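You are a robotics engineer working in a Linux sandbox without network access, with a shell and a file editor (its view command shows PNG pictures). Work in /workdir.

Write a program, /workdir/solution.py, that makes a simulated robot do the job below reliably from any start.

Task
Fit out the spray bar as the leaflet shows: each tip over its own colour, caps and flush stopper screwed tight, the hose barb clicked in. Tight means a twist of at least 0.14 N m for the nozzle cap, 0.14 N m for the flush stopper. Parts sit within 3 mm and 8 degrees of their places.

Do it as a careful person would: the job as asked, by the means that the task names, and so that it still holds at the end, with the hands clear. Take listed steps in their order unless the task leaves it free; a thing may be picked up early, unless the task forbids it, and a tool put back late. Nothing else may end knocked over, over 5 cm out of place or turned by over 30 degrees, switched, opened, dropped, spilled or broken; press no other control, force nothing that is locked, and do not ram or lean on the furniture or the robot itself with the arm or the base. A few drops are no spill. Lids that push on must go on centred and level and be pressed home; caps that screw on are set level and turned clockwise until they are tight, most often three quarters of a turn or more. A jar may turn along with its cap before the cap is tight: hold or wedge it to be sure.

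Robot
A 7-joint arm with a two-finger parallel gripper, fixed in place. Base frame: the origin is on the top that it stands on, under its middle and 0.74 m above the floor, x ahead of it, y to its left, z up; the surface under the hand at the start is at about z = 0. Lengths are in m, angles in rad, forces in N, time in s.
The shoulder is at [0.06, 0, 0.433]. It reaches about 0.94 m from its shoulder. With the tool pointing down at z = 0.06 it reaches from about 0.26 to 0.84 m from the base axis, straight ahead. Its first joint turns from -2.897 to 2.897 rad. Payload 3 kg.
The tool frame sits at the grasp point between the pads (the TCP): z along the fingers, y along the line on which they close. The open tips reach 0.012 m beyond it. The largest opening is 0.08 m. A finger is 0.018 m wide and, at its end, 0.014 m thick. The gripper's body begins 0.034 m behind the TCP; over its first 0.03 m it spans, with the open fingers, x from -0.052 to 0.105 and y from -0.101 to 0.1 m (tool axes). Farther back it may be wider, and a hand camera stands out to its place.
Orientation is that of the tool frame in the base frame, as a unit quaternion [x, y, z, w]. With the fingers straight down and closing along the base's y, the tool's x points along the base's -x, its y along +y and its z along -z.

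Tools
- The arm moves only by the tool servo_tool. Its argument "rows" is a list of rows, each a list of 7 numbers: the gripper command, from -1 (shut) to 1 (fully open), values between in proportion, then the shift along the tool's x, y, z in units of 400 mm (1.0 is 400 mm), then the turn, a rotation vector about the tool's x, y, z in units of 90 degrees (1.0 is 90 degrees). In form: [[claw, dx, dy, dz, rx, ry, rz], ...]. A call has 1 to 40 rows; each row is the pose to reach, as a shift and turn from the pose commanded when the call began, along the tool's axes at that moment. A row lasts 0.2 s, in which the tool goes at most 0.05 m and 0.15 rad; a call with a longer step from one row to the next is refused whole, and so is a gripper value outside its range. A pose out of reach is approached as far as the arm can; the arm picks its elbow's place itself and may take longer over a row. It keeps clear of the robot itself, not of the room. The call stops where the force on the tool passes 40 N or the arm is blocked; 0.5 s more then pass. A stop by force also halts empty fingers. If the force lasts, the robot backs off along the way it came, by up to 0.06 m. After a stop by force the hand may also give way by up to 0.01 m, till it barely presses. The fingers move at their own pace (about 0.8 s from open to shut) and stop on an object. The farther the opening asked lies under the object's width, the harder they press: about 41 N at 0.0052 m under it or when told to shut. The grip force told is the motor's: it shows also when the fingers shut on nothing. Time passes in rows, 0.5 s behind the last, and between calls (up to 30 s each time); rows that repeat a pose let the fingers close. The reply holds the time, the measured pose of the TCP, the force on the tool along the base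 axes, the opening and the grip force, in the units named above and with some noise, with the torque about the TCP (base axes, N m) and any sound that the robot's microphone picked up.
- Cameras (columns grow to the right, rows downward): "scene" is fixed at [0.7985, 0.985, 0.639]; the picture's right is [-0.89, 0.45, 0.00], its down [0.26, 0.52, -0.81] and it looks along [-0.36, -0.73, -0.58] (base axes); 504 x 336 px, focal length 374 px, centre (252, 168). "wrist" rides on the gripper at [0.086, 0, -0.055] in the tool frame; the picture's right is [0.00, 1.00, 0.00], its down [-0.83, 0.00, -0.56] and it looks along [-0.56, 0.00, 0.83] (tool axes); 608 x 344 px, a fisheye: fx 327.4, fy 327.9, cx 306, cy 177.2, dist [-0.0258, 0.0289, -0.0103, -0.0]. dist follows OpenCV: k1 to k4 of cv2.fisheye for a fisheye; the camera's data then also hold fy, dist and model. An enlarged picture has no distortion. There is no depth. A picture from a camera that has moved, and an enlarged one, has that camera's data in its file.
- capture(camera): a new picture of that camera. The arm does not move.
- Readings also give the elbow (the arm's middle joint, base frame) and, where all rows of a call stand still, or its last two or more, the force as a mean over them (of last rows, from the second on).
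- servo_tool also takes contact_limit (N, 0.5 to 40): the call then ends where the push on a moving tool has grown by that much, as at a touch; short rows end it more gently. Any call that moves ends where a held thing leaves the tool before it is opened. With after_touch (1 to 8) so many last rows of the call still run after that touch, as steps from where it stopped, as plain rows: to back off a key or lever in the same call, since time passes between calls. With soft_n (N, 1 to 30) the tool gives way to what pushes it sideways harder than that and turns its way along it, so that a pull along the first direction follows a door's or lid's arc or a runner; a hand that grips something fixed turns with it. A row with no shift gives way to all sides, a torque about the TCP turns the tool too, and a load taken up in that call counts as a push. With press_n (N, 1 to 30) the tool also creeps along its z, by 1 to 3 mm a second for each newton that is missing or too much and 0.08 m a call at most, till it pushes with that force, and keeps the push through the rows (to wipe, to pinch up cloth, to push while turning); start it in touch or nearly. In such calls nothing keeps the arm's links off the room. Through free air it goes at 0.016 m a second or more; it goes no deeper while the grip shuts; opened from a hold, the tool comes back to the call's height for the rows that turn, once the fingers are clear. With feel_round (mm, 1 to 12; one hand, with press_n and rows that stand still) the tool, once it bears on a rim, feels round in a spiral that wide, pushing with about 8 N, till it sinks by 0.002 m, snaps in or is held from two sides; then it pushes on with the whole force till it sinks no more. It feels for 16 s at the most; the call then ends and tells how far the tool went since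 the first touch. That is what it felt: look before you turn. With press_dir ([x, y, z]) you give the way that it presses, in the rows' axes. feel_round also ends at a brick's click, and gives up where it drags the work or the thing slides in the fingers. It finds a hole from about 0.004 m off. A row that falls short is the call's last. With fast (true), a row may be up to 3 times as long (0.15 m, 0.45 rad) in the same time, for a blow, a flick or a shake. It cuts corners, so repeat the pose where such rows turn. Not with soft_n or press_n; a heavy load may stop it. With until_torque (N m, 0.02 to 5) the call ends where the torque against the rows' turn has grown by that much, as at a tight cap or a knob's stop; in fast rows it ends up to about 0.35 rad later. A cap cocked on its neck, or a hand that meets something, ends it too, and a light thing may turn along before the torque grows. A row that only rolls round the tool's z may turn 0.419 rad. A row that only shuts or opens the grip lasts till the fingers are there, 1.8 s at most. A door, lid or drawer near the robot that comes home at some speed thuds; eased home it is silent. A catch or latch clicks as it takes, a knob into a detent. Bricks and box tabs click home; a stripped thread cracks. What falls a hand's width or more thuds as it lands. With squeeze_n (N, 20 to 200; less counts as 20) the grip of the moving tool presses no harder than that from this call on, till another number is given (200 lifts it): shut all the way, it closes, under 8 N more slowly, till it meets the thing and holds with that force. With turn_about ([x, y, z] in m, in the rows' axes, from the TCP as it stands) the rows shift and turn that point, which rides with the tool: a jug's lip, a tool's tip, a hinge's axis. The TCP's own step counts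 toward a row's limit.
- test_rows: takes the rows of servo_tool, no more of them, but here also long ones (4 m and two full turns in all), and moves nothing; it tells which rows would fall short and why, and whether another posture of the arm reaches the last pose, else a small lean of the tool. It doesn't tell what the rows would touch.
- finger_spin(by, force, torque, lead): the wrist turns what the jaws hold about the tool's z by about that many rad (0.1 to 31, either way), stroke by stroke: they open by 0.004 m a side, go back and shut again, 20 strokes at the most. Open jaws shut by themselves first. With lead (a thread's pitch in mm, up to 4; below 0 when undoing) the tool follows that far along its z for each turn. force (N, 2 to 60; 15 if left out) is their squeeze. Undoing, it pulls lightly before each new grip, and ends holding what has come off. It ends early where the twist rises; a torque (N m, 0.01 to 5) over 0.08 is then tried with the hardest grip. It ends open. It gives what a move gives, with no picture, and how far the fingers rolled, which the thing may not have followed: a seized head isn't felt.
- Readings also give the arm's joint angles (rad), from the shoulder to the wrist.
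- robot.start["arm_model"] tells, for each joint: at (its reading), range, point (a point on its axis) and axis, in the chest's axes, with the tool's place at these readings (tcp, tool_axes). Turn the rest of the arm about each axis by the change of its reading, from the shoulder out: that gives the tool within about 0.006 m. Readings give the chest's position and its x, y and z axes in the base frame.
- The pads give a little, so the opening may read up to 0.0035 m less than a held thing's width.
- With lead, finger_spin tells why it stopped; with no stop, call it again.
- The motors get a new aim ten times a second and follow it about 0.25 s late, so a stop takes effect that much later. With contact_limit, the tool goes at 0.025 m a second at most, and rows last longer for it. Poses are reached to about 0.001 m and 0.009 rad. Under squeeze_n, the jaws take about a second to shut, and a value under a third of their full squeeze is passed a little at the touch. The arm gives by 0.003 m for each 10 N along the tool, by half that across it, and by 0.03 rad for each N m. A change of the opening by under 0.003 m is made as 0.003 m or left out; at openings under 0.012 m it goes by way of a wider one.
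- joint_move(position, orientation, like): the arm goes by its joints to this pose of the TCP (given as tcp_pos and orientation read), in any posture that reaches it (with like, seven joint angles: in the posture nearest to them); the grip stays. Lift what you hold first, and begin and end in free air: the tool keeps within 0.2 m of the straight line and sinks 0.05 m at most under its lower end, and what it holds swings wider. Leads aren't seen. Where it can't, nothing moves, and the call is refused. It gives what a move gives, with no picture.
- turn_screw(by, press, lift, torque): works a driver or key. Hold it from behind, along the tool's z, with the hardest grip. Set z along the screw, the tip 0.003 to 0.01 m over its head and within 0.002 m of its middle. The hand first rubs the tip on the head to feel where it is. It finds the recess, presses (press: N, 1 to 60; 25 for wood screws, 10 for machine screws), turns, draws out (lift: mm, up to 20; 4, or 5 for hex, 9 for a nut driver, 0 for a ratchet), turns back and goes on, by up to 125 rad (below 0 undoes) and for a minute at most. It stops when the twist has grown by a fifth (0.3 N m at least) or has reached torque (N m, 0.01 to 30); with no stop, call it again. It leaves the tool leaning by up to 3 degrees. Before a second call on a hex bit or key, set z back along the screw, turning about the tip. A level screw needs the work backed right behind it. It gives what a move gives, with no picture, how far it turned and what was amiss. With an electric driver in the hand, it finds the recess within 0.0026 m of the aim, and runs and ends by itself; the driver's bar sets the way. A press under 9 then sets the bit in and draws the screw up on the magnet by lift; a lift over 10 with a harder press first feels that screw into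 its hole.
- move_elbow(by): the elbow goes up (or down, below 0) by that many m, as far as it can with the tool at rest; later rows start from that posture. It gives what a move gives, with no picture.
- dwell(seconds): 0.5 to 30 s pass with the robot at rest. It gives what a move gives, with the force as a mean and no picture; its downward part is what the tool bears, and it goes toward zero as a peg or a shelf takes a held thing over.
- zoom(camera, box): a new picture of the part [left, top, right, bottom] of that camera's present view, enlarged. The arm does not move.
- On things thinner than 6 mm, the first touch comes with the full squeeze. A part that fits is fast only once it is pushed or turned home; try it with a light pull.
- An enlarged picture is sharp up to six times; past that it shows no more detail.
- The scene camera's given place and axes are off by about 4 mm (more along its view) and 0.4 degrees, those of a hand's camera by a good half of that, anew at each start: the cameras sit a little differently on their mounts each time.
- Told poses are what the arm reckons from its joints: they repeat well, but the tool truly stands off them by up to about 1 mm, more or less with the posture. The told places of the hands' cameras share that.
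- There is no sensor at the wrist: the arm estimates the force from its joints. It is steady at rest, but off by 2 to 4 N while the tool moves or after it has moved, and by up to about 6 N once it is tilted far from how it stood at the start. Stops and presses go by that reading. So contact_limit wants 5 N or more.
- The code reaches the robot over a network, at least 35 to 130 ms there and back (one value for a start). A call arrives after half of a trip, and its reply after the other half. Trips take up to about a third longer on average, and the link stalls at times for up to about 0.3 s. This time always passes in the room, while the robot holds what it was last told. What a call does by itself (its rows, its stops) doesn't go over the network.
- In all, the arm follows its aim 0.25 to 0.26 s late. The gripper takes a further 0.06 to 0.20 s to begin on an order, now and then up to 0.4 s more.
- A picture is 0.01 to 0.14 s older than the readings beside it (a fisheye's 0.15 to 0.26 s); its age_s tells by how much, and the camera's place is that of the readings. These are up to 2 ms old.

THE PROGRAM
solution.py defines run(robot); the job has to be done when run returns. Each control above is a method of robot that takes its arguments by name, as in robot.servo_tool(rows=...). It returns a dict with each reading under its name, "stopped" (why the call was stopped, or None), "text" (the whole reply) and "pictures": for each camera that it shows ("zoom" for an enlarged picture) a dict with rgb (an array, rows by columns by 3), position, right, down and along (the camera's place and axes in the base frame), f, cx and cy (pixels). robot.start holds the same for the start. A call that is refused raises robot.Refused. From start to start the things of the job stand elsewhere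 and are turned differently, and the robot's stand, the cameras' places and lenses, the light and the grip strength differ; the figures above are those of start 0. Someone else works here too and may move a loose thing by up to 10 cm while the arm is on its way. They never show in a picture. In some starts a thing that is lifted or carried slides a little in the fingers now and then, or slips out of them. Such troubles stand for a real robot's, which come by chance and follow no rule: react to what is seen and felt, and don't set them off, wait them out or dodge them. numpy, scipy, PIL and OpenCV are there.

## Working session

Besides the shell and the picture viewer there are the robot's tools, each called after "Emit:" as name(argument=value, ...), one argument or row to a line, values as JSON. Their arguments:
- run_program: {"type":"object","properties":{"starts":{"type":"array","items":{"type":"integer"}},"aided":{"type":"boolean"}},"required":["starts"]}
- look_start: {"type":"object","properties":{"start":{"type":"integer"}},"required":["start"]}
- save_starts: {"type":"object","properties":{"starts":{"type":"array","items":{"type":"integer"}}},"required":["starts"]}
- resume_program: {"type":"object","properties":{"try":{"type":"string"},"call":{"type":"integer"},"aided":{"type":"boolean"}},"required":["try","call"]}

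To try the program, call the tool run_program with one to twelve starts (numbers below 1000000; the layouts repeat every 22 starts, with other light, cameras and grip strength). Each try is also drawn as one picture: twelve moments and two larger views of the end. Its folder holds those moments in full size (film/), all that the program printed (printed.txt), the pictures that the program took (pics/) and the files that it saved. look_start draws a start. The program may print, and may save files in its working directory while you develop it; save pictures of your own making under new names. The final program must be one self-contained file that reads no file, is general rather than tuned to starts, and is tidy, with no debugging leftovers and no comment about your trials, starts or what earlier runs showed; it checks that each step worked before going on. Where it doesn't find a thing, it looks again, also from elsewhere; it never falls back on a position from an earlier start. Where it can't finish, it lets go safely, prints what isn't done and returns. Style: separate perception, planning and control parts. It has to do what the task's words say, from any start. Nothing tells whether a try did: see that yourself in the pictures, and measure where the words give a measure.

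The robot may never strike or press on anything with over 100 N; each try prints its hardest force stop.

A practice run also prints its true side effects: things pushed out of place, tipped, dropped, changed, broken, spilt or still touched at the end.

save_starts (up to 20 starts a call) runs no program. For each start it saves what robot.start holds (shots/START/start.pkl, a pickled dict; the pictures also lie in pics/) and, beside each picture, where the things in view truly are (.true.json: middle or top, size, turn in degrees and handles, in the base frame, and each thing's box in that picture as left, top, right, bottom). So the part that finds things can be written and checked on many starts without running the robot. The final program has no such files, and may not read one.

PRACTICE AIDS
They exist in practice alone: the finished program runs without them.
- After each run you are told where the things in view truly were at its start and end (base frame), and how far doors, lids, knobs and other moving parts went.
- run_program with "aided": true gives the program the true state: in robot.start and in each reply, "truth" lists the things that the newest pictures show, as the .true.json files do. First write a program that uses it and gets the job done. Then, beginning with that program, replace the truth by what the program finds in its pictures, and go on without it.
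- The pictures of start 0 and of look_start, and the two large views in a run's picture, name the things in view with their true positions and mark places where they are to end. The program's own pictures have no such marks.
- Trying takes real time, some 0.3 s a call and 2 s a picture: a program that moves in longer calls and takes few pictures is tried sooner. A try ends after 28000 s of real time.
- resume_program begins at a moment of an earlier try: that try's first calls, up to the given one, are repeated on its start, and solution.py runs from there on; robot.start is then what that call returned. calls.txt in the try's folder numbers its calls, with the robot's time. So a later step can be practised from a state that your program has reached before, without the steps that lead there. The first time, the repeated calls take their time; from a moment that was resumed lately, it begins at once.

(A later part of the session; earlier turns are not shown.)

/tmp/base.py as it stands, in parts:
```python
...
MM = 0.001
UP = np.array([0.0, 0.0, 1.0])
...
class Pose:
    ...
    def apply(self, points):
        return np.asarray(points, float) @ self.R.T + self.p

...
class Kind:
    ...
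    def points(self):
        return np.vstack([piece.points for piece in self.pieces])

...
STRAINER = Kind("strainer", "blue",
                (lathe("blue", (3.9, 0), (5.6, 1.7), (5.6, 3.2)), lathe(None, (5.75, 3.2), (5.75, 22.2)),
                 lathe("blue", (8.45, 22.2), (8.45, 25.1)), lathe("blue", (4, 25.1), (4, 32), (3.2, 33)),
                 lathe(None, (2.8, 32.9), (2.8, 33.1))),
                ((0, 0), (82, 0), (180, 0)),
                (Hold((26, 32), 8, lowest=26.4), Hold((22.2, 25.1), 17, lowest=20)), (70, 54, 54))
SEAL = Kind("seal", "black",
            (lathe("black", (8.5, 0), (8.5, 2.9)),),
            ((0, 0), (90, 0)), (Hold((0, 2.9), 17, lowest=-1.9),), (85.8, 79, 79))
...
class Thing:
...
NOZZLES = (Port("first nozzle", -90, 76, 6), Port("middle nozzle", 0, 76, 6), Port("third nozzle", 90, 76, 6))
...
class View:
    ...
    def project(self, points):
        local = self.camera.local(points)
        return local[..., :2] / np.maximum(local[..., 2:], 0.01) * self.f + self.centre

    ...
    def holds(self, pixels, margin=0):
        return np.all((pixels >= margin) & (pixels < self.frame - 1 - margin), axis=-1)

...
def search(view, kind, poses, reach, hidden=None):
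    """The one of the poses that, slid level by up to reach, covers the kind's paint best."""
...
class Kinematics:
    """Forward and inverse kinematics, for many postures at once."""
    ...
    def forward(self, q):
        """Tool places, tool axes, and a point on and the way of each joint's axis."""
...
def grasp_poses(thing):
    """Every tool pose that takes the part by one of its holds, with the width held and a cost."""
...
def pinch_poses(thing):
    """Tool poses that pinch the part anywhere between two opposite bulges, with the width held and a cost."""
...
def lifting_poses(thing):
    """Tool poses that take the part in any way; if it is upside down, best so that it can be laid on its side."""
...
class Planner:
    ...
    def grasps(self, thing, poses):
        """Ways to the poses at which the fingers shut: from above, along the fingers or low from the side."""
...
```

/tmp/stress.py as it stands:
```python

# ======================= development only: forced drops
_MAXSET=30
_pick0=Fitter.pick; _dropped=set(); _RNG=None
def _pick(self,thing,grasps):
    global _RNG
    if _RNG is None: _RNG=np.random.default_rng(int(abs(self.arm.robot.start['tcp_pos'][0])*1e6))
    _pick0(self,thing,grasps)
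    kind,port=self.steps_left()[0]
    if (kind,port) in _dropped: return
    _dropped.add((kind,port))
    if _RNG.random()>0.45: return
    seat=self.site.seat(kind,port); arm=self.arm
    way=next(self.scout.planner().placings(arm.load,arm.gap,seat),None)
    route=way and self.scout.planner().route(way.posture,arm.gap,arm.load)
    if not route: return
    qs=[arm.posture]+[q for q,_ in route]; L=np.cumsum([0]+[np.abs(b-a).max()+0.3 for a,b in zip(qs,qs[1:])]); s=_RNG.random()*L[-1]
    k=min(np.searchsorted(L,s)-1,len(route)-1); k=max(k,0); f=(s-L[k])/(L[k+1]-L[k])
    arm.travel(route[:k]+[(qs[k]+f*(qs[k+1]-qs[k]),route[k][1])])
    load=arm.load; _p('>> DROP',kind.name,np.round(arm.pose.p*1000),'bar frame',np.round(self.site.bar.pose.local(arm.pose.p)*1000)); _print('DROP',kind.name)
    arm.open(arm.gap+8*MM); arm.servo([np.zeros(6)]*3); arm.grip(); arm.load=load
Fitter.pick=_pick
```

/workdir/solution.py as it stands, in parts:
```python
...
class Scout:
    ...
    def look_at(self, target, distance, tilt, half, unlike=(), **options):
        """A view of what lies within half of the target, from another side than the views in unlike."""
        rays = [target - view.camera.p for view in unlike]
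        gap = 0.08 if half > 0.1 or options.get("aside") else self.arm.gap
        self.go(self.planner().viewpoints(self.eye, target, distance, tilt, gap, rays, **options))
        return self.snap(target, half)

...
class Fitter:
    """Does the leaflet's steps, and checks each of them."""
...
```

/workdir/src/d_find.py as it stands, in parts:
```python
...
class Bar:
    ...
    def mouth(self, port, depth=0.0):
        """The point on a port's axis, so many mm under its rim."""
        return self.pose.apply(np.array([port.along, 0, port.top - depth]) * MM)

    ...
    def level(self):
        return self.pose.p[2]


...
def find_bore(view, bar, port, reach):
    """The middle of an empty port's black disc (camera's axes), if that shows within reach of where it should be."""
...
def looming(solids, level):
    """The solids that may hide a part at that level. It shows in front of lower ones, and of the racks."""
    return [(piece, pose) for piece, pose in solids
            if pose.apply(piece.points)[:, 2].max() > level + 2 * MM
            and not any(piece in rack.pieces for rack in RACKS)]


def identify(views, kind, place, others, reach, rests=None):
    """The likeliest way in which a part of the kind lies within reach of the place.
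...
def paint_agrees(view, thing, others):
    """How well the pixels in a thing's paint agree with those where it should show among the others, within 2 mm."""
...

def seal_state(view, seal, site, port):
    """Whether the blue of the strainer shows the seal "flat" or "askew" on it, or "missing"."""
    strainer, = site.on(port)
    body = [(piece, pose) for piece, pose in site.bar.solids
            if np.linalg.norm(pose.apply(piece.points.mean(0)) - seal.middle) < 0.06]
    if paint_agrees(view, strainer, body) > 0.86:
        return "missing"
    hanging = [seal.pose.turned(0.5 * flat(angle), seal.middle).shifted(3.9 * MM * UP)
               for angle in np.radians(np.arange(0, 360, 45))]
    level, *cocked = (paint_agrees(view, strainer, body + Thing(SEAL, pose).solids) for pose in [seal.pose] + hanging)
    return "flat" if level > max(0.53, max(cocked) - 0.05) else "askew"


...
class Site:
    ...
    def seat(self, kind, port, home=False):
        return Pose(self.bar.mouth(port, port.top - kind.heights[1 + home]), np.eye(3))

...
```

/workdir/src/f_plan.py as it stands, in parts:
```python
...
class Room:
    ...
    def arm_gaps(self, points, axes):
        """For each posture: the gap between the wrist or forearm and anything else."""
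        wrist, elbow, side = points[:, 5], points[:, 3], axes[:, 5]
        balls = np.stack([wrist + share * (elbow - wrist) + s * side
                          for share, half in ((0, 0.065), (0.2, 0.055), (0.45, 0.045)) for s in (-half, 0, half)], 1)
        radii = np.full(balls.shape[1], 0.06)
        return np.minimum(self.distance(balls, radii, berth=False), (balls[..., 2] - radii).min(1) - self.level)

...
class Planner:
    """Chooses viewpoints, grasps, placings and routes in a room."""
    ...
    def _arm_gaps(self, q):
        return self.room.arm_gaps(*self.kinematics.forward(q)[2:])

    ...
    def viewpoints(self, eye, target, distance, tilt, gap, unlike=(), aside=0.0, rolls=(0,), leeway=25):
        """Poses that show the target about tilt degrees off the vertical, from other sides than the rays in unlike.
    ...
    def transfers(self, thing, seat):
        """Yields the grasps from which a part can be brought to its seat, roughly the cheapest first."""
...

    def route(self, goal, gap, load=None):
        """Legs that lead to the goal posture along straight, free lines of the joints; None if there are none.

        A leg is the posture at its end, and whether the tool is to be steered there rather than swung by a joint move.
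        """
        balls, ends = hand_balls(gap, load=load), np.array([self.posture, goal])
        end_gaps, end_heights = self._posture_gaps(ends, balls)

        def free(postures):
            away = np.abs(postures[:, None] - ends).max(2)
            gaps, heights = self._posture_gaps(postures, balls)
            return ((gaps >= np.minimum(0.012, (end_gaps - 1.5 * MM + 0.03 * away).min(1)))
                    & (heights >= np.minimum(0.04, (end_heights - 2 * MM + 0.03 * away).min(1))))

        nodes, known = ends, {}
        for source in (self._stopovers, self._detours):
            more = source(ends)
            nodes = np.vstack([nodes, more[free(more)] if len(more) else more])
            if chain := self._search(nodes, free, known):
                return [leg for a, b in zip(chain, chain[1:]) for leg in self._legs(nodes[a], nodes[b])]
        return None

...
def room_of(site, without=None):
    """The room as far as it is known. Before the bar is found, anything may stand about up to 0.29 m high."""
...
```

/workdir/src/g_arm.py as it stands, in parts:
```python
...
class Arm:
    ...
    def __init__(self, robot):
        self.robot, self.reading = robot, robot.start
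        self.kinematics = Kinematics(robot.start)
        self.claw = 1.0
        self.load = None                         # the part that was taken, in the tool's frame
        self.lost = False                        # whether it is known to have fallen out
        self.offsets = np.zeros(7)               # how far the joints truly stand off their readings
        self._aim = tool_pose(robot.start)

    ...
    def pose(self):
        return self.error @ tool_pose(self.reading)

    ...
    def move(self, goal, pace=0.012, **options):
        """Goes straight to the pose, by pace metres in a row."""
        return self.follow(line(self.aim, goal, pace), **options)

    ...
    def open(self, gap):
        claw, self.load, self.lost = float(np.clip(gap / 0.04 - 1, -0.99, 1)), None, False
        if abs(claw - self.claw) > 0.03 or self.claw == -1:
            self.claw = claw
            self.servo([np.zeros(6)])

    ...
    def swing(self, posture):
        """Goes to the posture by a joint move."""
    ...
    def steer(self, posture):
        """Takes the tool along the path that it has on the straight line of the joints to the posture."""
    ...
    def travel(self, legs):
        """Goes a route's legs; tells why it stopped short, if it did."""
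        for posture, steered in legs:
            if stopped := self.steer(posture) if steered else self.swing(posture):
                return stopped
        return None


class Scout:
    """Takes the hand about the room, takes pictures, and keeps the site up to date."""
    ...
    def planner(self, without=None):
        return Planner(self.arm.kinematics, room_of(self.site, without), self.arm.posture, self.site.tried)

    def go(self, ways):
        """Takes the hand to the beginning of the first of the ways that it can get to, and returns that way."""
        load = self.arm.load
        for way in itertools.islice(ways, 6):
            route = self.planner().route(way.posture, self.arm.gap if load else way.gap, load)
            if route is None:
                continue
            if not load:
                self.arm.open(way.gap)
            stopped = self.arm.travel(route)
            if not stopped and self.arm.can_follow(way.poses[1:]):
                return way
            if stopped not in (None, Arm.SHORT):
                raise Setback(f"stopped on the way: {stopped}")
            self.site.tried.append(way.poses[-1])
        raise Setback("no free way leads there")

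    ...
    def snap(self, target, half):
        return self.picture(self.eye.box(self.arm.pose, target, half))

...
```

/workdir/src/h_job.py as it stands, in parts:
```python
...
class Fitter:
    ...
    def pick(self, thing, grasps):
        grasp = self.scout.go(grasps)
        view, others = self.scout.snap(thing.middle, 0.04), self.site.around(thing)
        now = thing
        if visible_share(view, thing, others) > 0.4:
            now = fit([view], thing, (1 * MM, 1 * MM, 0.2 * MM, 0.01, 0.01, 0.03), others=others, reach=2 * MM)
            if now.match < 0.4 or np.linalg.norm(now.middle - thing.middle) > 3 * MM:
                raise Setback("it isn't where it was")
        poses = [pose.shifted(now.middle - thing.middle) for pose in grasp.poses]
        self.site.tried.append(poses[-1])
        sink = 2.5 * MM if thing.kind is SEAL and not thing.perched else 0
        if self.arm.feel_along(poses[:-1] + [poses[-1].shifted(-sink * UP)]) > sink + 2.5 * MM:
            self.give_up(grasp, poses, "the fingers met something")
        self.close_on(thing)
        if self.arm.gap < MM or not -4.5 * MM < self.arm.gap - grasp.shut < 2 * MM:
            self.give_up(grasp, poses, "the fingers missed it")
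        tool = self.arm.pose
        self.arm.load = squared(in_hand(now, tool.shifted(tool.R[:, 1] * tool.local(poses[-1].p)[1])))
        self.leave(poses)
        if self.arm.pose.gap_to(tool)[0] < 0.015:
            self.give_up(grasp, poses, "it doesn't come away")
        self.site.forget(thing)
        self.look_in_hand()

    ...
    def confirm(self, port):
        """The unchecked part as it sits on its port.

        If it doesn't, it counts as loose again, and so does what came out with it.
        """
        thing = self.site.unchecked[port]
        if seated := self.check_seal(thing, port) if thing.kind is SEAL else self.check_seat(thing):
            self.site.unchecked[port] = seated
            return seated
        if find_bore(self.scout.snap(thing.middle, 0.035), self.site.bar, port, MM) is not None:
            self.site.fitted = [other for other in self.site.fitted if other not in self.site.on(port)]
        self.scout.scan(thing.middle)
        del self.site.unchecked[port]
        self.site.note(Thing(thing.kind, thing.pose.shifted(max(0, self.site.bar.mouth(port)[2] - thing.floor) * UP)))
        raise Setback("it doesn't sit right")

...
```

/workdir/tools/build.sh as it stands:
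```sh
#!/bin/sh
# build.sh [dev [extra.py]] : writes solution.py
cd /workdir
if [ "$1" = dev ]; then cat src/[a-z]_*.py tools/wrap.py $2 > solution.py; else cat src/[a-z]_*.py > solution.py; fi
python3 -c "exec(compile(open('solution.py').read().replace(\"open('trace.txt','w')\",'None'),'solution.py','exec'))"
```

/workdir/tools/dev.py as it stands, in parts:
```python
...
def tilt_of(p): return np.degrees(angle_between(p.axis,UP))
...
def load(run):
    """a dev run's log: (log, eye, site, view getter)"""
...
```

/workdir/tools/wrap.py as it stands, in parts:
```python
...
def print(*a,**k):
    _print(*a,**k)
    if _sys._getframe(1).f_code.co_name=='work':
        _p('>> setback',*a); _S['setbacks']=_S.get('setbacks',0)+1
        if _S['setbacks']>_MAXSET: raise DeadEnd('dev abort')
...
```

```bash
cd /workdir && export PYTHONPATH=$PYTHONPATH:. OPENBLAS_NUM_THREADS=1 && python3 - <<'EOF'
from tools.ed import sub
sub('f_plan.py',
'''        """For each posture: the gap between the wrist or forearm and anything else."""
        wrist, elbow, side = points[:, 5], points[:, 3], axes[:, 5]
        balls = np.stack([wrist + share * (elbow - wrist) + s * side
                          for share, half in ((0, 0.065), (0.2, 0.055), (0.45, 0.045)) for s in (-half, 0, half)], 1)
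''','''        """For each posture: the gap between the wrist, forearm or elbow and anything else."""
        wrist, elbow, side = points[:, 5], points[:, 3], axes[:, 5]
        forearm = [wrist + share * (elbow - wrist) + s * side
                   for share, half in ((0, 0.065), (0.2, 0.055), (0.45, 0.045)) for s in (-half, 0, half)]
        balls = np.stack([*forearm, points[:, 2], elbow], 1)
''',
'''    def route(self, goal, gap, load=None):
        """Legs that lead to the goal posture along straight, free lines of the joints; None if there are none.

        A leg is the posture at its end, and whether the tool is to be steered there rather than swung by a joint move.
        """
''','''    def route(self, goal, gap, load=None, barred=()):
        """Legs that lead to the goal posture along straight, free lines of the joints; None if there are none.

        A leg is the posture at its end, and whether the tool is to be steered there rather than swung by a joint move.
        None of them ends near one of the barred postures, unless the goal does.
        """
''',
'''            more = source(ends)
            nodes = np.vstack([nodes, more[free(more)] if len(more) else more])
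''','''            more = [q for q in source(ends) if all(np.abs(q - other).max() > 0.2 for other in barred)]
            nodes = np.vstack([nodes, *itertools.compress(more, free(np.array(more)) if more else ())])
''')
sub('g_arm.py',
'''        self.offsets = np.zeros(7)  ''','''        self.barred = []                         # postures that the arm has failed to reach since its last whole route
        self.offsets = np.zeros(7)  ''',
'''            if stopped := self.steer(posture) if steered else self.swing(posture):
                return stopped
        return None
''','''            if stopped := self.steer(posture) if steered else self.swing(posture):
                self.barred.append(posture)
                return stopped
        self.barred.clear()
        return None
''',
'''            route = self.planner().route(way.posture, self.arm.gap if load else way.gap, load)
''','''            route = self.planner().route(way.posture, self.arm.gap if load else way.gap, load, self.arm.barred)
''')
sub('d_find.py',
'''    """The solids that may hide a part at that level. It shows in front of lower ones, and of the racks."""
    return [(piece, pose) for piece, pose in solids
            if pose.apply(piece.points)[:, 2].max() > level + 2 * MM
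''','''    """The solids that may hide a part at that level. It shows in front of lower ones, and of the racks.

    On top of the bar, it may dip into a port's mouth.
    """
    return [(piece, pose) for piece, pose in solids
            if pose.apply(piece.points)[:, 2].max() > level + (8 * MM if level > 0.05 else 2 * MM)
''',
'''def seal_state(''','''def is_bare(view, site, port):
    """Whether a port shows its dark bore, and nothing of a strainer in it."""
    strainer = Thing(STRAINER, site.seat(STRAINER, port))
    return find_bore(view, site.bar, port, MM) is not None and paint_agrees(view, strainer, ()) < 0.1


def seal_state(''')
sub('h_job.py',
'''        if find_bore(self.scout.snap(thing.middle, 0.035), self.site.bar, port, MM) is not None:
''','''        if is_bare(self.scout.snap(thing.middle, 0.035), self.site, port):
''')
EOF
cat > /tmp/y.py <<'EOF'
exec(open('tools/dev.py').read())
def d(t): return t and (np.round(t.middle*1000,1),round(t.floor*1000,1),round(tilt_of(t.pose)),round(t.match,2))
G,eye,site,V=load('050_start249')
for n in list(range(143,152))+[10,11,12]:
    v=V(n)
    for p in NOZZLES:
        if v.holds(v.project(site.bar.mouth(p)),60) and v.f>900: print(n,p.name,find_bore(v,site.bar,p,MM) is not None,'%.2f'%paint_agrees(v,Thing(STRAINER,site.seat(STRAINER,p)),()),is_bare(v,site,p))
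G,eye,site,V=load('050_start252'); vs=[V(70),V(71)]
t=identify(vs[:1],STRAINER,np.array([0.5694,0.2652,0.0758]),site.fixtures,0.02); print(d(t))
t=identify(vs,STRAINER,t.middle*[1,1,0]+t.floor*UP,site.fixtures,0.012); print(d(t))
K=Kinematics(G['start']); P=Planner(K,room_of(site),G['views'][71]['q'],[])
w=next(P.transfers(t,site.seat(STRAINER,NOZZLES[2])),None); print(w and (w.poses[-1].p,w.cost,w.shut))
G,eye,site,V=load('050_start248'); V(159); K=Kinematics(G['start'])
q=np.array([2.21,0.83,-0.76,2.62,-0.39,-0.12,2.02]); P=Planner(K,room_of(site),q,[]); print(P._arm_gaps(q[None]))
w=P.viewpoints(eye,np.array([0.215,0.376,0.01]),0.17,25,0.036)[0]; print(w.posture)
for bar in ([],):
    for leg,s in P.route(w.posture,0.036,None,bar): print(np.round(leg,2),s,np.round(K.forward(leg)[0][0],3))
EOF
python3 /tmp/y.py
```

```text
143 third nozzle False 0.42 False
144 third nozzle False 0.42 False
145 first nozzle False 0.12 False
146 middle nozzle False 0.41 False
147 middle nozzle False 0.41 False
148 middle nozzle False 0.36 False
149 middle nozzle True 0.51 False
150 middle nozzle True 0.51 False
11 middle nozzle True 0.00 True
12 first nozzle True 0.00 True
(array([563.3, 269.7,  81.9]), 73.6, 89, np.float64(0.8))
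(array([562.7, 269.5,  80.7]), 72.3, 90, np.float64(0.8))
None
[-0.0285]
[1.0403 0.4589 0.17   2.5789 0.6463 0.1425 0.9006]
[ 1.99 -0.54 -0.77  2.6  -0.44  0.99  1.55] True [0.203 0.37  0.38 ]
[1.   0.18 0.17 2.67 0.42 0.33 1.12] False [0.219 0.374 0.176]
[1.04 0.46 0.17 2.58 0.65 0.14 0.9 ] True [0.219 0.374 0.096]
```

```bash
cd /workdir && export PYTHONPATH=$PYTHONPATH:. OPENBLAS_NUM_THREADS=1 && cat tools/resume.py; cat > /tmp/y.py <<'EOF'
exec(open('tools/dev.py').read())
G,eye,site,V=load('050_start252'); vs=[V(70),V(71)]
t=identify(vs,STRAINER,np.array([0.563,0.2695,0.0736]),site.fixtures,0.012)
K=Kinematics(G['start']); P=Planner(K,room_of(site),G['views'][71]['q'],[])
print(len(list(grasp_poses(t))),len(list(pinch_poses(t))))
for w in itertools.islice(P.grasps(t,lifting_poses(t)),3): print(w.poses[-1].p,w.cost,w.shut)
for w in itertools.islice(P.grasps(t,grasp_poses(t)),3): print('g',w.poses[-1].p,w.cost,w.shut)
EOF
python3 /tmp/y.py
```

```text
"""resume.py RUN VIEW [STEPS] : builds a dev solution that goes on from that view of that run; prints the call number"""
import sys,os,pickle
run,n=sys.argv[1],int(sys.argv[2]); steps=int(sys.argv[3]) if len(sys.argv)>3 else 99
open('/tmp/res.py','w').write('''
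_RUN,_N,_STEPS=%r,%d,%d
def _init(self,robot):
    G=_pk.load(open('/workdir/runs/%%s/log.pkl'%%_RUN,'rb')); KB={k.name:k for k in KINDS}
    self.robot,self.arm,self.eye,self.site=robot,Arm.__new__(Arm),Eye(G['start']),Site()
    st=robot.start; robot.start=G['start']; self.arm.__init__(robot); robot.r.start=G['start']
    self.arm.reading=robot.dwell(seconds=0.5); self.arm._aim=tool_pose(self.arm.reading); self.arm.claw=float(np.clip(self.arm.gap/0.04-1,-0.99,1))
    self.eye.table=G['table']; self.eye.mount=Pose(*G['mount']); self.arm.offsets=G['joints']; site=self.site
    site.bar=Bar(Pose(*G['bar']),dict(zip(NOZZLES,('yellow','purple','green')))); site.leaflet=G['leaflet'] and Pose(*G['leaflet'])
    site.racks={k:Pose(*p) for k,p in zip(RACKS,G['racks']) if p}
    site.loose,site.fitted=([Thing(KB[k],Pose(p,R),m) for k,p,R,m in G['views'][_N][x]] for x in('loose','fitted'))
    W=[l for l in G['views'][:12] if l['f']<700][-3:]
    self.surveys=[View(dict(rgb=cv2.imdecode(l['jpg'],1),f=l['f'],cx=l['c'][0],cy=l['c'][1]),Pose(*l['tool']),l['gap'],self.eye) for l in W]
Scout.__init__=_init; Scout.explore=lambda self:None
_left1=Fitter.steps_left; _todo=[]
def _left(self):
    if not _todo: _todo.extend(_left1(self)[:_STEPS])
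    return [s for s in _left1(self) if s in _todo]
Fitter.steps_left=_left
'''%(run,n,steps))
os.system('tools/build.sh dev /tmp/res.py')
print('call',pickle.load(open('runs/%s/log.pkl'%run,'rb'))['views'][n]['call'])
56 1972
[0.548  0.279  0.0888] 0.5935502192126075 0.011
[0.548  0.279  0.0858] 0.5937982063527947 0.011
[0.548  0.279  0.0888] 0.5941976760044384 0.011
```

```bash
cd /workdir && export PYTHONPATH=$PYTHONPATH:. && python3 tools/resume.py 050_start248 159 1 && cat >> solution.py <<'EOF'
def _w(self):
    self.scout.look_at(np.array([0.215,0.376,0.01]),0.17,25,0.06); print(self.arm.posture)
Fitter.work=_w
EOF
```

```text
call 651
```

Emit:
resume_program(
  try="050_start248",
  call=660,
  aided=true,
)

```text
start 248: the program ran to its end; ended at 1262 s after 6 calls; force stops 0; side effects: none; picture: runs/052_start248/film.png
truly, at the start (base frame, m): nozzle strainer middle [0.623, 0.217, 0.017], turned 140.0 degrees; rubber seal middle [0.682, 0.548, 0.017], turned -135.0 degrees; green nozzle tip middle [0.458, 0.153, 0.008], turned 0.0 degrees; nozzle strainer middle [0.624, 0.291, 0.017], turned -82.0 degrees; rubber seal middle [0.647, 0.513, 0.017], turned -135.0 degrees; purple nozzle tip middle [0.299, 0.042, 0.013], turned -54.0 degrees; nozzle strainer middle [0.576, 0.636, 0.017], turned -62.0 degrees; rubber seal middle [0.612, 0.477, 0.017], turned -135.0 degrees; yellow nozzle tip middle [0.373, 0.044, 0.008], turned 90.0 degrees; nozzle cap middle [0.411, -0.005, 0.01], turned -138.0 degrees; nozzle cap middle [0.301, 0.249, 0.01], turned 173.0 degrees; nozzle cap middle [0.178, 0.047, 0.01], turned -23.0 degrees; hose barb middle [0.345, -0.032, 0.009], turned 110.0 degrees; flush stopper middle [0.522,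 0.308, 0.008], turned 164.0 degrees; orange nozzle tip middle [0.249, 0.016, 0.019], turned -135.0 degrees; measuring jug middle [0.353, -0.382, 0.073], turned -152.0 degrees
truly, at the end (base frame, m): nozzle strainer middle [0.435, 0.272, 0.071], turned -30.0 degrees; rubber seal middle [0.435, 0.272, 0.081], turned -92.0 degrees; green nozzle tip middle [0.498, 0.335, 0.084], turned 15.0 degrees; nozzle strainer middle [0.457, 0.368, 0.008], turned -54.0 degrees; rubber seal middle [0.607, 0.524, 0.002], turned 17.0 degrees; nozzle cap middle [0.371, 0.209, 0.078], turned -119.0 degrees; nozzle cap middle [0.301, 0.249, 0.01], turned 173.0 degrees; nozzle cap middle [0.215, 0.376, 0.01], turned 160.0 degrees; hose barb middle [0.345, -0.032, 0.009], turned 110.0 degrees; flush stopper middle [0.522, 0.308, 0.008], turned 164.0 degrees; orange nozzle tip middle [0.249, 0.016, 0.019], turned -135.0 degrees
[0.944 0.463 0.239 2.595 0.51  0.117 1.   ]
Not done: cap (middle nozzle)
real 11 s views 1
```

```bash
cd /workdir && cut -c1-200 runs/052_start248/trace.txt
```

```text
     #1 dwell 0 {'seconds': 0.5} t1251 [201.6 372.2  64.2] F [0.9, 0.3, -0.9] Mz -0.01 gap 36.4 q7 2.018   (0.8s)
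     #2 servo 15  t1254 [199.1 373.1 379.8] F [0.9, 0.0, -0.9] Mz -0.07 gap 36.4 q7 1.635   (2.4s)
   steer dq [-0.22 -1.37 -0.01 -0.02 -0.05  1.11 -0.47] qoff 0.13 
     #3 joint 0  t1257 [218.6 374.1 175.3] F [0.8, 0.6, 1.0] Mz 0.0 gap 36.4 q7 1.117 qerr0.01  (2.0s)
     #4 servo 4  t1258 [217.8 374.1  95.9] F [0.9, -0.8, 1.3] Mz 0.06 gap 36.4 q7 1.0   (1.0s)
   steer dq [ 0.04  0.28  0.   -0.09  0.23 -0.19 -0.22] qoff 0.14 
   go [30] -> <way [218.5 374.   95.8] c0.1 pitch-9 yaw-20 n1 gap36> (5.5s)
     #5 view 0
     #6 servo 7 {'contact_limit': 15} t1262 [217.7 373.3 169.7] F [0.8, 0.7, -0.6] Mz 0.01 gap 36.4 q7 1.101   (2.1s)
```

```bash
cd /workdir && grep -n -B7 -A2 "limit at" runs/050_start250/trace.txt | cut -c1-220; for s in 250 251; do echo "== $s"; grep -E "^>> (setback|DROP|FAIL|shove|lay)" runs/050_start$s/trace.txt | grep -v "setback.*DROP" | cut -c1-120 | uniq -c; done
```

```text
597-     #283 servo 4  t574 [721.  466.3  80.5] F [-0.1, 1.4, 0.9] Mz -0.08 gap 27.8 q7 -3.245   (1.1s)
598-   steer dq [-0.    0.22  0.01 -0.16 -0.01 -0.07  0.01] qoff 0.01 
599-   go chain -> <way [720.3 466.6  19.4] c8.3 pitch-12 yaw-140 n2 gap29> (5.7s)
600-     #285 view 74 TRUE rubber seal [0.718, 0.464, 0.007] tilt180 yaw127.0 z[0.005, 0.008]
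601-   fit [<view 74>] <seal [717.4 464.5   6.4] fl4.9 tilt0 yaw1 m1.00> moved [-0.3 -0.  -0. ]
602-     #286 servo 21 {'contact_limit': 7} t579 [720.7 466.8  18.9] F [1.2, 1.2, 0.5] Mz -0.12 gap 27.8 q7 -3.239  ['stopped in row 21: the force on the tool changed by as much as was asked; the commanded pose now lies 
603-   feel_along [[720.  466.6  79.3] [720.  466.6  16.8]] -> 0.0022 (4.0s)
604:     #287 servo 1  t580 [719.4 466.4  18.5] F [0.7, 0.6, -0.1] Mz 0.01 gap 34.1 q7 -3.236  ['stopped in row 1: the force on the tool passed its limit at 40 N (the readings are from after the stop); the c'] (0.9s)
605-     #288 servo 2  t582 [719.9 465.9  18.5] F [1.6, 1.0, 0.1] Mz 0.04 gap 14.9 q7 -3.236   (2.4s)
606-     #289 servo 6  t583 [720.5 465.7  79.3] F [-0.1, -0.5, -2.0] Mz -0.19 gap 15.1 q7 -3.229   (3.7s)
--
679-     #319 servo 4  t636 [662.9 399.4  77.7] F [2.5, 0.0, 1.4] Mz 0.04 gap 28.8 q7 -0.108   (1.1s)
680-   steer dq [ 0.01  0.2  -0.01 -0.1   0.01 -0.1  -0.  ] qoff 0.01 
681-   go chain -> <way [663.1 399.6  17.8] c4.4 pitch-0 yaw40 n2 gap29> (5.6s)
682-     #321 view 84 TRUE rubber seal [0.663, 0.399, 0.007] tilt0 yaw131.0 z[0.005, 0.008]
683-   fit [<view 84>] <seal [663.1 399.5   6.3] fl4.7 tilt1 yaw-3 m0.97> moved [ 0.1 -0.2 -0.1]
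684-     #322 servo 21 {'contact_limit': 7} t642 [663.7 399.1  17.1] F [-0.2, 1.4, 4.4] Mz 0.14 gap 28.8 q7 -0.106   (3.7s)
685-   feel_along [[663.1 399.5  77.8] [663.1 399.5  15.3]] -> 0.0000 (3.7s)
686:     #323 servo 1  t642 [664.  399.5  17.1] F [1.2, 1.3, 0.3] Mz 0.06 gap 17.8 q7 -0.108  ['stopped in row 1: the force on the tool passed its limit at 40 N (the readings are from after the stop); the c'] (1.2s)
687-     #324 servo 2  t643 [664.  399.4  17.1] F [1.9, 0.3, -0.4] Mz 0.07 gap 14.9 q7 -0.106   (1.5s)
688-     #325 servo 6  t645 [662.8 398.9  77.6] F [2.1, -1.0, -0.9] Mz 0.02 gap 14.9 q7 -0.105   (2.8s)
== 250
      1 >> DROP hover strainer [439. 136. 140.] bar frame [-94.   0. 140.]
      1 >> DROP route strainer [636. 213. 119.] bar frame [100. -84. 119.]
      1 >> DROP route seal [718. 447. 163.] bar frame [324.  23. 163.]
      1 >> DROP route seal [684. 403. 149.] bar frame [268.  16. 149.]
      1 >> DROP hover purple tip [506. 203. 145.] bar frame [  1.   1. 145.]
      1 >> DROP lift green tip [390. -63.  78.] bar frame [-269. -105.   78.]
      1 >> setback green tip, third nozzle: the fingers missed it
      1 >> DROP route cap [393. 177. 127.] bar frame [-97.  62. 127.]
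      1 >> DROP lift hose barb [496. 259.  76.] bar frame [34. 47. 76.]
      1 >> DROP route flush stopper [368.  55. 135.] bar frame [-201.   -6.  135.]
      1 >> setback flush stopper, FLUSH: it doesn't sit right
      1 >> lay_down [386.8  83.1  58.9]
== 251
      1 >> DROP lift strainer [ 595. -241.   99.] bar frame [145. -77.  99.]
      1 >> DROP lift strainer [ 588. -224.   75.] bar frame [138. -59.  76.]
      1 >> lay_down [ 540.1 -164.6   53.9]
      1 >> DROP lift seal [ 770. -145.   86.] bar frame [320.  20.  86.]
      1 >> shove <seal [ 755.8 -110.7    8.4] fl-0.1 tilt90 yaw80 m0.82>
      1 >> DROP lift seal [ 748. -108.   72.] bar frame [298.  57.  72.]
      1 >> DROP lift purple tip [ 319. -293.   78.] bar frame [-131. -128.   79.]
      1 >> DROP route green tip [ 451. -108.   95.] bar frame [ 1. 57. 95.]
      1 >> DROP route cap [ 255. -284.   82.] bar frame [-195. -119.   82.]
      1 >> DROP route hose barb [ 586. -130.  211.] bar frame [136.  35. 212.]
      1 >> setback hose barb, IN: it doesn't sit right
      1 >> DROP lift flush stopper [  66. -273.   83.] bar frame [-384. -108.   83.]
      1 >> lay_down [ 282.1 -164.9   58.9]
```

```bash
cd /workdir && cat > /tmp/y.py <<'EOF'
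import glob,re
for f in sorted(glob.glob('runs/0[345]*/trace.txt')):
    L=open(f).read().split('\n'); ctx=''
    for i,l in enumerate(L):
        if l.startswith('>> ') and not l.startswith(('>> scan','>> check')): ctx=l[:70]
        m=re.match(r'>> pick <seal \[.*\] fl(\S+) tilt(\d+)',l)
        if m and float(m[1])<9:
            j=next((j for j in range(i,min(i+60,len(L))) if 'feel_along' in L[j]),None)
            if j and f>'runs/039':
                g=lambda s:re.search(r'\[\s*\S+\s+\S+\s+(\S+?)\s*\] F \[(.*?)\]',s)
                a,b=g(L[j-1]),g(L[j+1]); p=re.findall(r'pitch(\S+)',''.join(L[i:j]))
                if a and b: print(f[5:17],'fl',m[1],'pitch',p[-1],'z',a[1],'Fz',a[2].split()[-1],'stop' if 'stopped' in L[j-1] else '-','| z',b[1],'40N' if 'limit at' in L[j+1]+L[j+2] else '', 'MISS' if 'missed' in ''.join(L[j:j+12]) or 'slipped' in ''.join(L[j:j+12]) else '')
        elif 'limit at' in l and 'Setback' not in l and 'setback' not in l and not ctx.startswith('>> pick <seal'): print('   OTHER',f[5:17],ctx,l[:40])
EOF
python3 /tmp/y.py; grep -h -m1 "commanded pose now lies" runs/050_start250/trace.txt | cut -c1-400; grep -n "commanded pose now lies" -m2 runs/050_start250/printed.txt
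```

```text
   OTHER 034_start147 >> screw_down <cap [399.1  96.1  81.6] fl71.6 tilt0 yaw-165 m0.94> mid      #399 servo 1  t726 [400.2  96.   85
039_start132 fl 0.0 pitch -0 z 12.4 Fz 0.6 stop | z 12.4  MISS
039_start132 fl 0.0 pitch -0 z 21.7 Fz 1.0 stop | z 72.7  
039_start132 fl 0.0 pitch -0 z 12.2 Fz 4.2 - | z 12.2  MISS
039_start132 fl 0.0 pitch -0 z 12.4 Fz 4.9 - | z 12.4 40N MISS
039_start132 fl 0.0 pitch -0 z 12.4 Fz 4.1 - | z 12.4  MISS
039_start132 fl 0.0 pitch -0 z 12.4 Fz 3.7 - | z 12.3 40N MISS
039_start132 fl 0.0 pitch -0 z 12.3 Fz 1.5 stop | z 12.3  MISS
039_start132 fl 0.0 pitch -0 z 12.2 Fz 3.9 - | z 12.2  MISS
039_start132 fl 0.0 pitch -0 z 12.2 Fz 5.9 - | z 12.3  MISS
039_start135 fl 5.0 pitch -0 z 17.5 Fz 4.7 - | z 17.5 40N MISS
039_start135 fl 5.0 pitch -0 z 17.5 Fz 1.5 stop | z 17.7  MISS
039_start135 fl 5.0 pitch -0 z 17.5 Fz 4.2 - | z 17.6  MISS
039_start135 fl 5.0 pitch -0 z 17.5 Fz 0.7 stop | z 18.2  MISS
039_start135 fl 5.0 pitch -0 z 20. Fz 1.6 stop | z 76.6  
039_start135 fl 5.0 pitch -0 z 17.6 Fz 4.5 - | z 17.5 40N MISS
039_start135 fl 5.0 pitch -0 z 17.8 Fz 1.2 stop | z 17.9  MISS
039_start135 fl 5.0 pitch -0 z 17.6 Fz 0.5 stop | z 17.6  MISS
039_start135 fl 5.0 pitch -0 z 17.6 Fz 1.7 stop | z 17.6  MISS
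039_start135 fl 5.0 pitch -0 z 27.4 Fz 1.1 stop | z 77.2  
039_start135 fl 5.0 pitch -0 z 17.4 Fz 0.3 stop | z 17.4  MISS
039_start135 fl 5.0 pitch -0 z 17.4 Fz 1.0 stop | z 17.4  MISS
039_start135 fl 5.0 pitch -0 z 17.6 Fz 0.6 stop | z 17.6  MISS
039_start135 fl 5.0 pitch -0 z 17.5 Fz 1.2 stop | z 17.7  MISS
039_start135 fl 5.0 pitch -0 z 27.5 Fz 2.1 stop | z 76.7  
039_start135 fl 5.0 pitch -0 z 17.6 Fz 2.7 stop | z 17.6  MISS
039_start135 fl 5.0 pitch -0 z 17.5 Fz 3.1 - | z 17.3  MISS
039_start135 fl 5.0 pitch -0 z 26.9 Fz -0.5 stop | z 77.2  
039_start135 fl 5.0 pitch -0 z 17.5 Fz 2.6 stop | z 17.5  MISS
039_start136 fl -0.0 pitch -0 z 12.4 Fz 6.2 - | z 12.4  MISS
039_start136 fl -0.1 pitch -0 z 12.3 Fz 1.8 stop | z 12.5  MISS
039_start136 fl -0.0 pitch -0 z 12.4 Fz 2.7 stop | z 12.4  MISS
039_start136 fl -0.1 pitch -0 z 12.5 Fz 5.7 - | z 12.4 40N MISS
039_start136 fl -0.0 pitch -0 z 12.4 Fz 1.4 stop | z 12.7  MISS
039_start136 fl -0.0 pitch -0 z 12.5 Fz 3.4 stop | z 12.7  MISS
039_start136 fl -0.1 pitch -0 z 12.5 Fz 2.6 stop | z 12.5  MISS
039_start136 fl -0.1 pitch -0 z 12.3 Fz 2.9 stop | z 12.4  MISS
039_start136 fl -0.0 pitch -0 z 12.3 Fz 2.7 stop | z 12.4  MISS
039_start136 fl -0.0 pitch -0 z 12.3 Fz 2.8 stop | z 12.3  MISS
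039_start136 fl -0.1 pitch -0 z 12.2 Fz 6.2 - | z 12.2  MISS
039_start136 fl -0.0 pitch -0 z 12.3 Fz 3.8 stop | z 12.4  MISS
039_start136 fl -0.0 pitch -0 z 12.5 Fz 2.4 stop | z 13.  MISS
039_start136 fl -0.0 pitch -0 z 12.3 Fz 6.5 - | z 12.8 40N MISS
039_start136 fl -0.0 pitch -0 z 12.1 Fz 5.3 - | z 12.3  MISS
   OTHER 039_start138 >> drag <seal [587.8 428.1   1.3] fl-0.1 tilt0 yaw-0 m0.96> generator      #227 servo 28 {'contact_limit': 18}
039_start142 fl 4.9 pitch -0 z 17.5 Fz 3.8 - | z 17.4 40N MISS
041_start183 fl -0.5 pitch -0 z 12.1 Fz 1.3 stop | z 12.2  
042_start187 fl -0.2 pitch -0 z 12.6 Fz 2.6 stop | z 12.6  MISS
042_start187 fl -0.2 pitch -0 z 12.6 Fz 5.4 - | z 12.6 40N 
042_start187 fl -0.2 pitch -0 z 12.5 Fz 2.3 stop | z 12.6  
042_start188 fl 4.9 pitch -0 z 17.6 Fz 2.9 stop | z 17.7  
042_start189 fl -0.4 pitch -0 z 12.6 Fz 3.3 stop | z 12.6  
042_start190 fl 4.7 pitch -0 z 17.5 Fz 3.5 stop | z 17.5  
042_start192 fl -0.3 pitch -0 z 12.2 Fz 5.1 - | z 12.2  
042_start195 fl -0.2 pitch 24 z 14.5 Fz 1.0 stop | z 14.5  
042_start195 fl -0.3 pitch 24 z 14.6 Fz 2.1 stop | z 14.6  
042_start196 fl 4.3 pitch -0 z 17.1 Fz -0.4 stop | z 17.2  
042_start197 fl -0.1 pitch -0 z 12.5 Fz -0.4 stop | z 12.5  
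049_start242 fl 4.8 pitch -0 z 17.6 Fz 1.0 stop | z 17.9  MISS
049_start242 fl -0.2 pitch -12 z 14.2 Fz 0.2 stop | z 14.2  
049_start242 fl 4.8 pitch -0 z 17.7 Fz 3.2 - | z 17.5  
049_start242 fl 4.8 pitch -0 z 17.5 Fz 0.5 stop | z 17.6  MISS
049_start242 fl 4.8 pitch -0 z 17.7 Fz 0.2 stop | z 17.8  
049_start242 fl 4.8 pitch -0 z 17.5 Fz 0.5 stop | z 17.6  
049_start242 fl 4.8 pitch -0 z 17.5 Fz 3.7 - | z 17.5 40N MISS
049_start242 fl -0.2 pitch -0 z 12.7 Fz 1.9 - | z 12.7  
049_start243 fl -0.2 pitch -12 z 12.7 Fz 0.1 stop | z 12.7  MISS
049_start243 fl -0.2 pitch -12 z 12.8 Fz 4.4 - | z 12.8  MISS
049_start243 fl -0.2 pitch -12 z 12.8 Fz -0.3 stop | z 12.8  
049_start243 fl -0.2 pitch -12 z 13. Fz 5.0 - | z 12.9  MISS
049_start243 fl -0.2 pitch -24 z 13.9 Fz 0.4 stop | z 13.9  MISS
049_start243 fl -0.2 pitch -12 z 12.9 Fz 0.8 stop | z 12.8  
049_start244 fl -0.3 pitch -0 z 12.7 Fz 1.1 stop | z 12.7  
049_start246 fl -0.2 pitch -12 z 13.9 Fz 0.3 stop | z 13.9  
049_start246 fl -0.2 pitch -0 z 12.4 Fz 1.1 stop | z 12.4  
049_start246 fl 4.8 pitch -0 z 17. Fz 2.5 stop | z 17.  
049_start247 fl -0.1 pitch -0 z 12. Fz 4.8 - | z 12.  
   OTHER 049_start247 >> do seal third nozzle      #528 joint 0  t1050 [ 542.7 -322.9 
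   OTHER 049_start247 >> do strainer third nozzle      #529 servo 25  t1051 [ 546.4 -319.1
   OTHER 049_start247 >> do strainer third nozzle    steer dq [ 0.79  0.58  0.58 -0.4   0.
049_start247 fl 4.9 pitch -0 z 17. Fz 4.3 - | z 16.9 40N 
049_start247 fl -0.1 pitch -0 z 12.1 Fz 2.0 stop | z 12.1  
049_start247 fl -0.1 pitch -0 z 12.2 Fz 4.4 stop | z 12.2  
049_start247 fl -0.1 pitch -0 z 12.2 Fz 1.4 stop | z 12.3  
050_start248 fl 4.7 pitch -0 z 17.3 Fz 4.6 - | z 17.2  
050_start248 fl -0.3 pitch -12 z 13.9 Fz 1.6 stop | z 13.9  
050_start249 fl -0.1 pitch -0 z 12.5 Fz 0.3 stop | z 12.4  
050_start249 fl -0.1 pitch -0 z 12.7 Fz 1.6 stop | z 12.6  
050_start250 fl 4.9 pitch -12 z 18.9 Fz 0.5 stop | z 18.5 40N 
050_start250 fl 4.9 pitch -0 z 17.1 Fz 4.4 - | z 17.1 40N 
050_start251 fl -0.1 pitch -12 z 13.7 Fz 5.4 - | z 13.7  
050_start251 fl -0.1 pitch -12 z 13.6 Fz 6.1 - | z 13.6  
050_start252 fl 4.8 pitch -24 z 20. Fz 1.4 stop | z 20.  
     #127 servo 26 {'contact_limit': 9} t274 [504.  208.5 112.1] F [-0.9, 3.2, -2.3] Mz -0.19 gap 6.5 q7 -0.401  ['stopped in row 16: the force on the tool changed by as much as was asked; the commanded pose now lies on the r'] (4.2s)
```

```bash
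cd /workdir && export PYTHONPATH=$PYTHONPATH:. && python3 - <<'EOF'
from tools.ed import sub
sub('h_job.py','sink = 2.5 * MM if thing.kind is SEAL','sink = 4.5 * MM if thing.kind is SEAL')
EOF
tools/build.sh dev tools/stress.py
```

```text
(no output)
```

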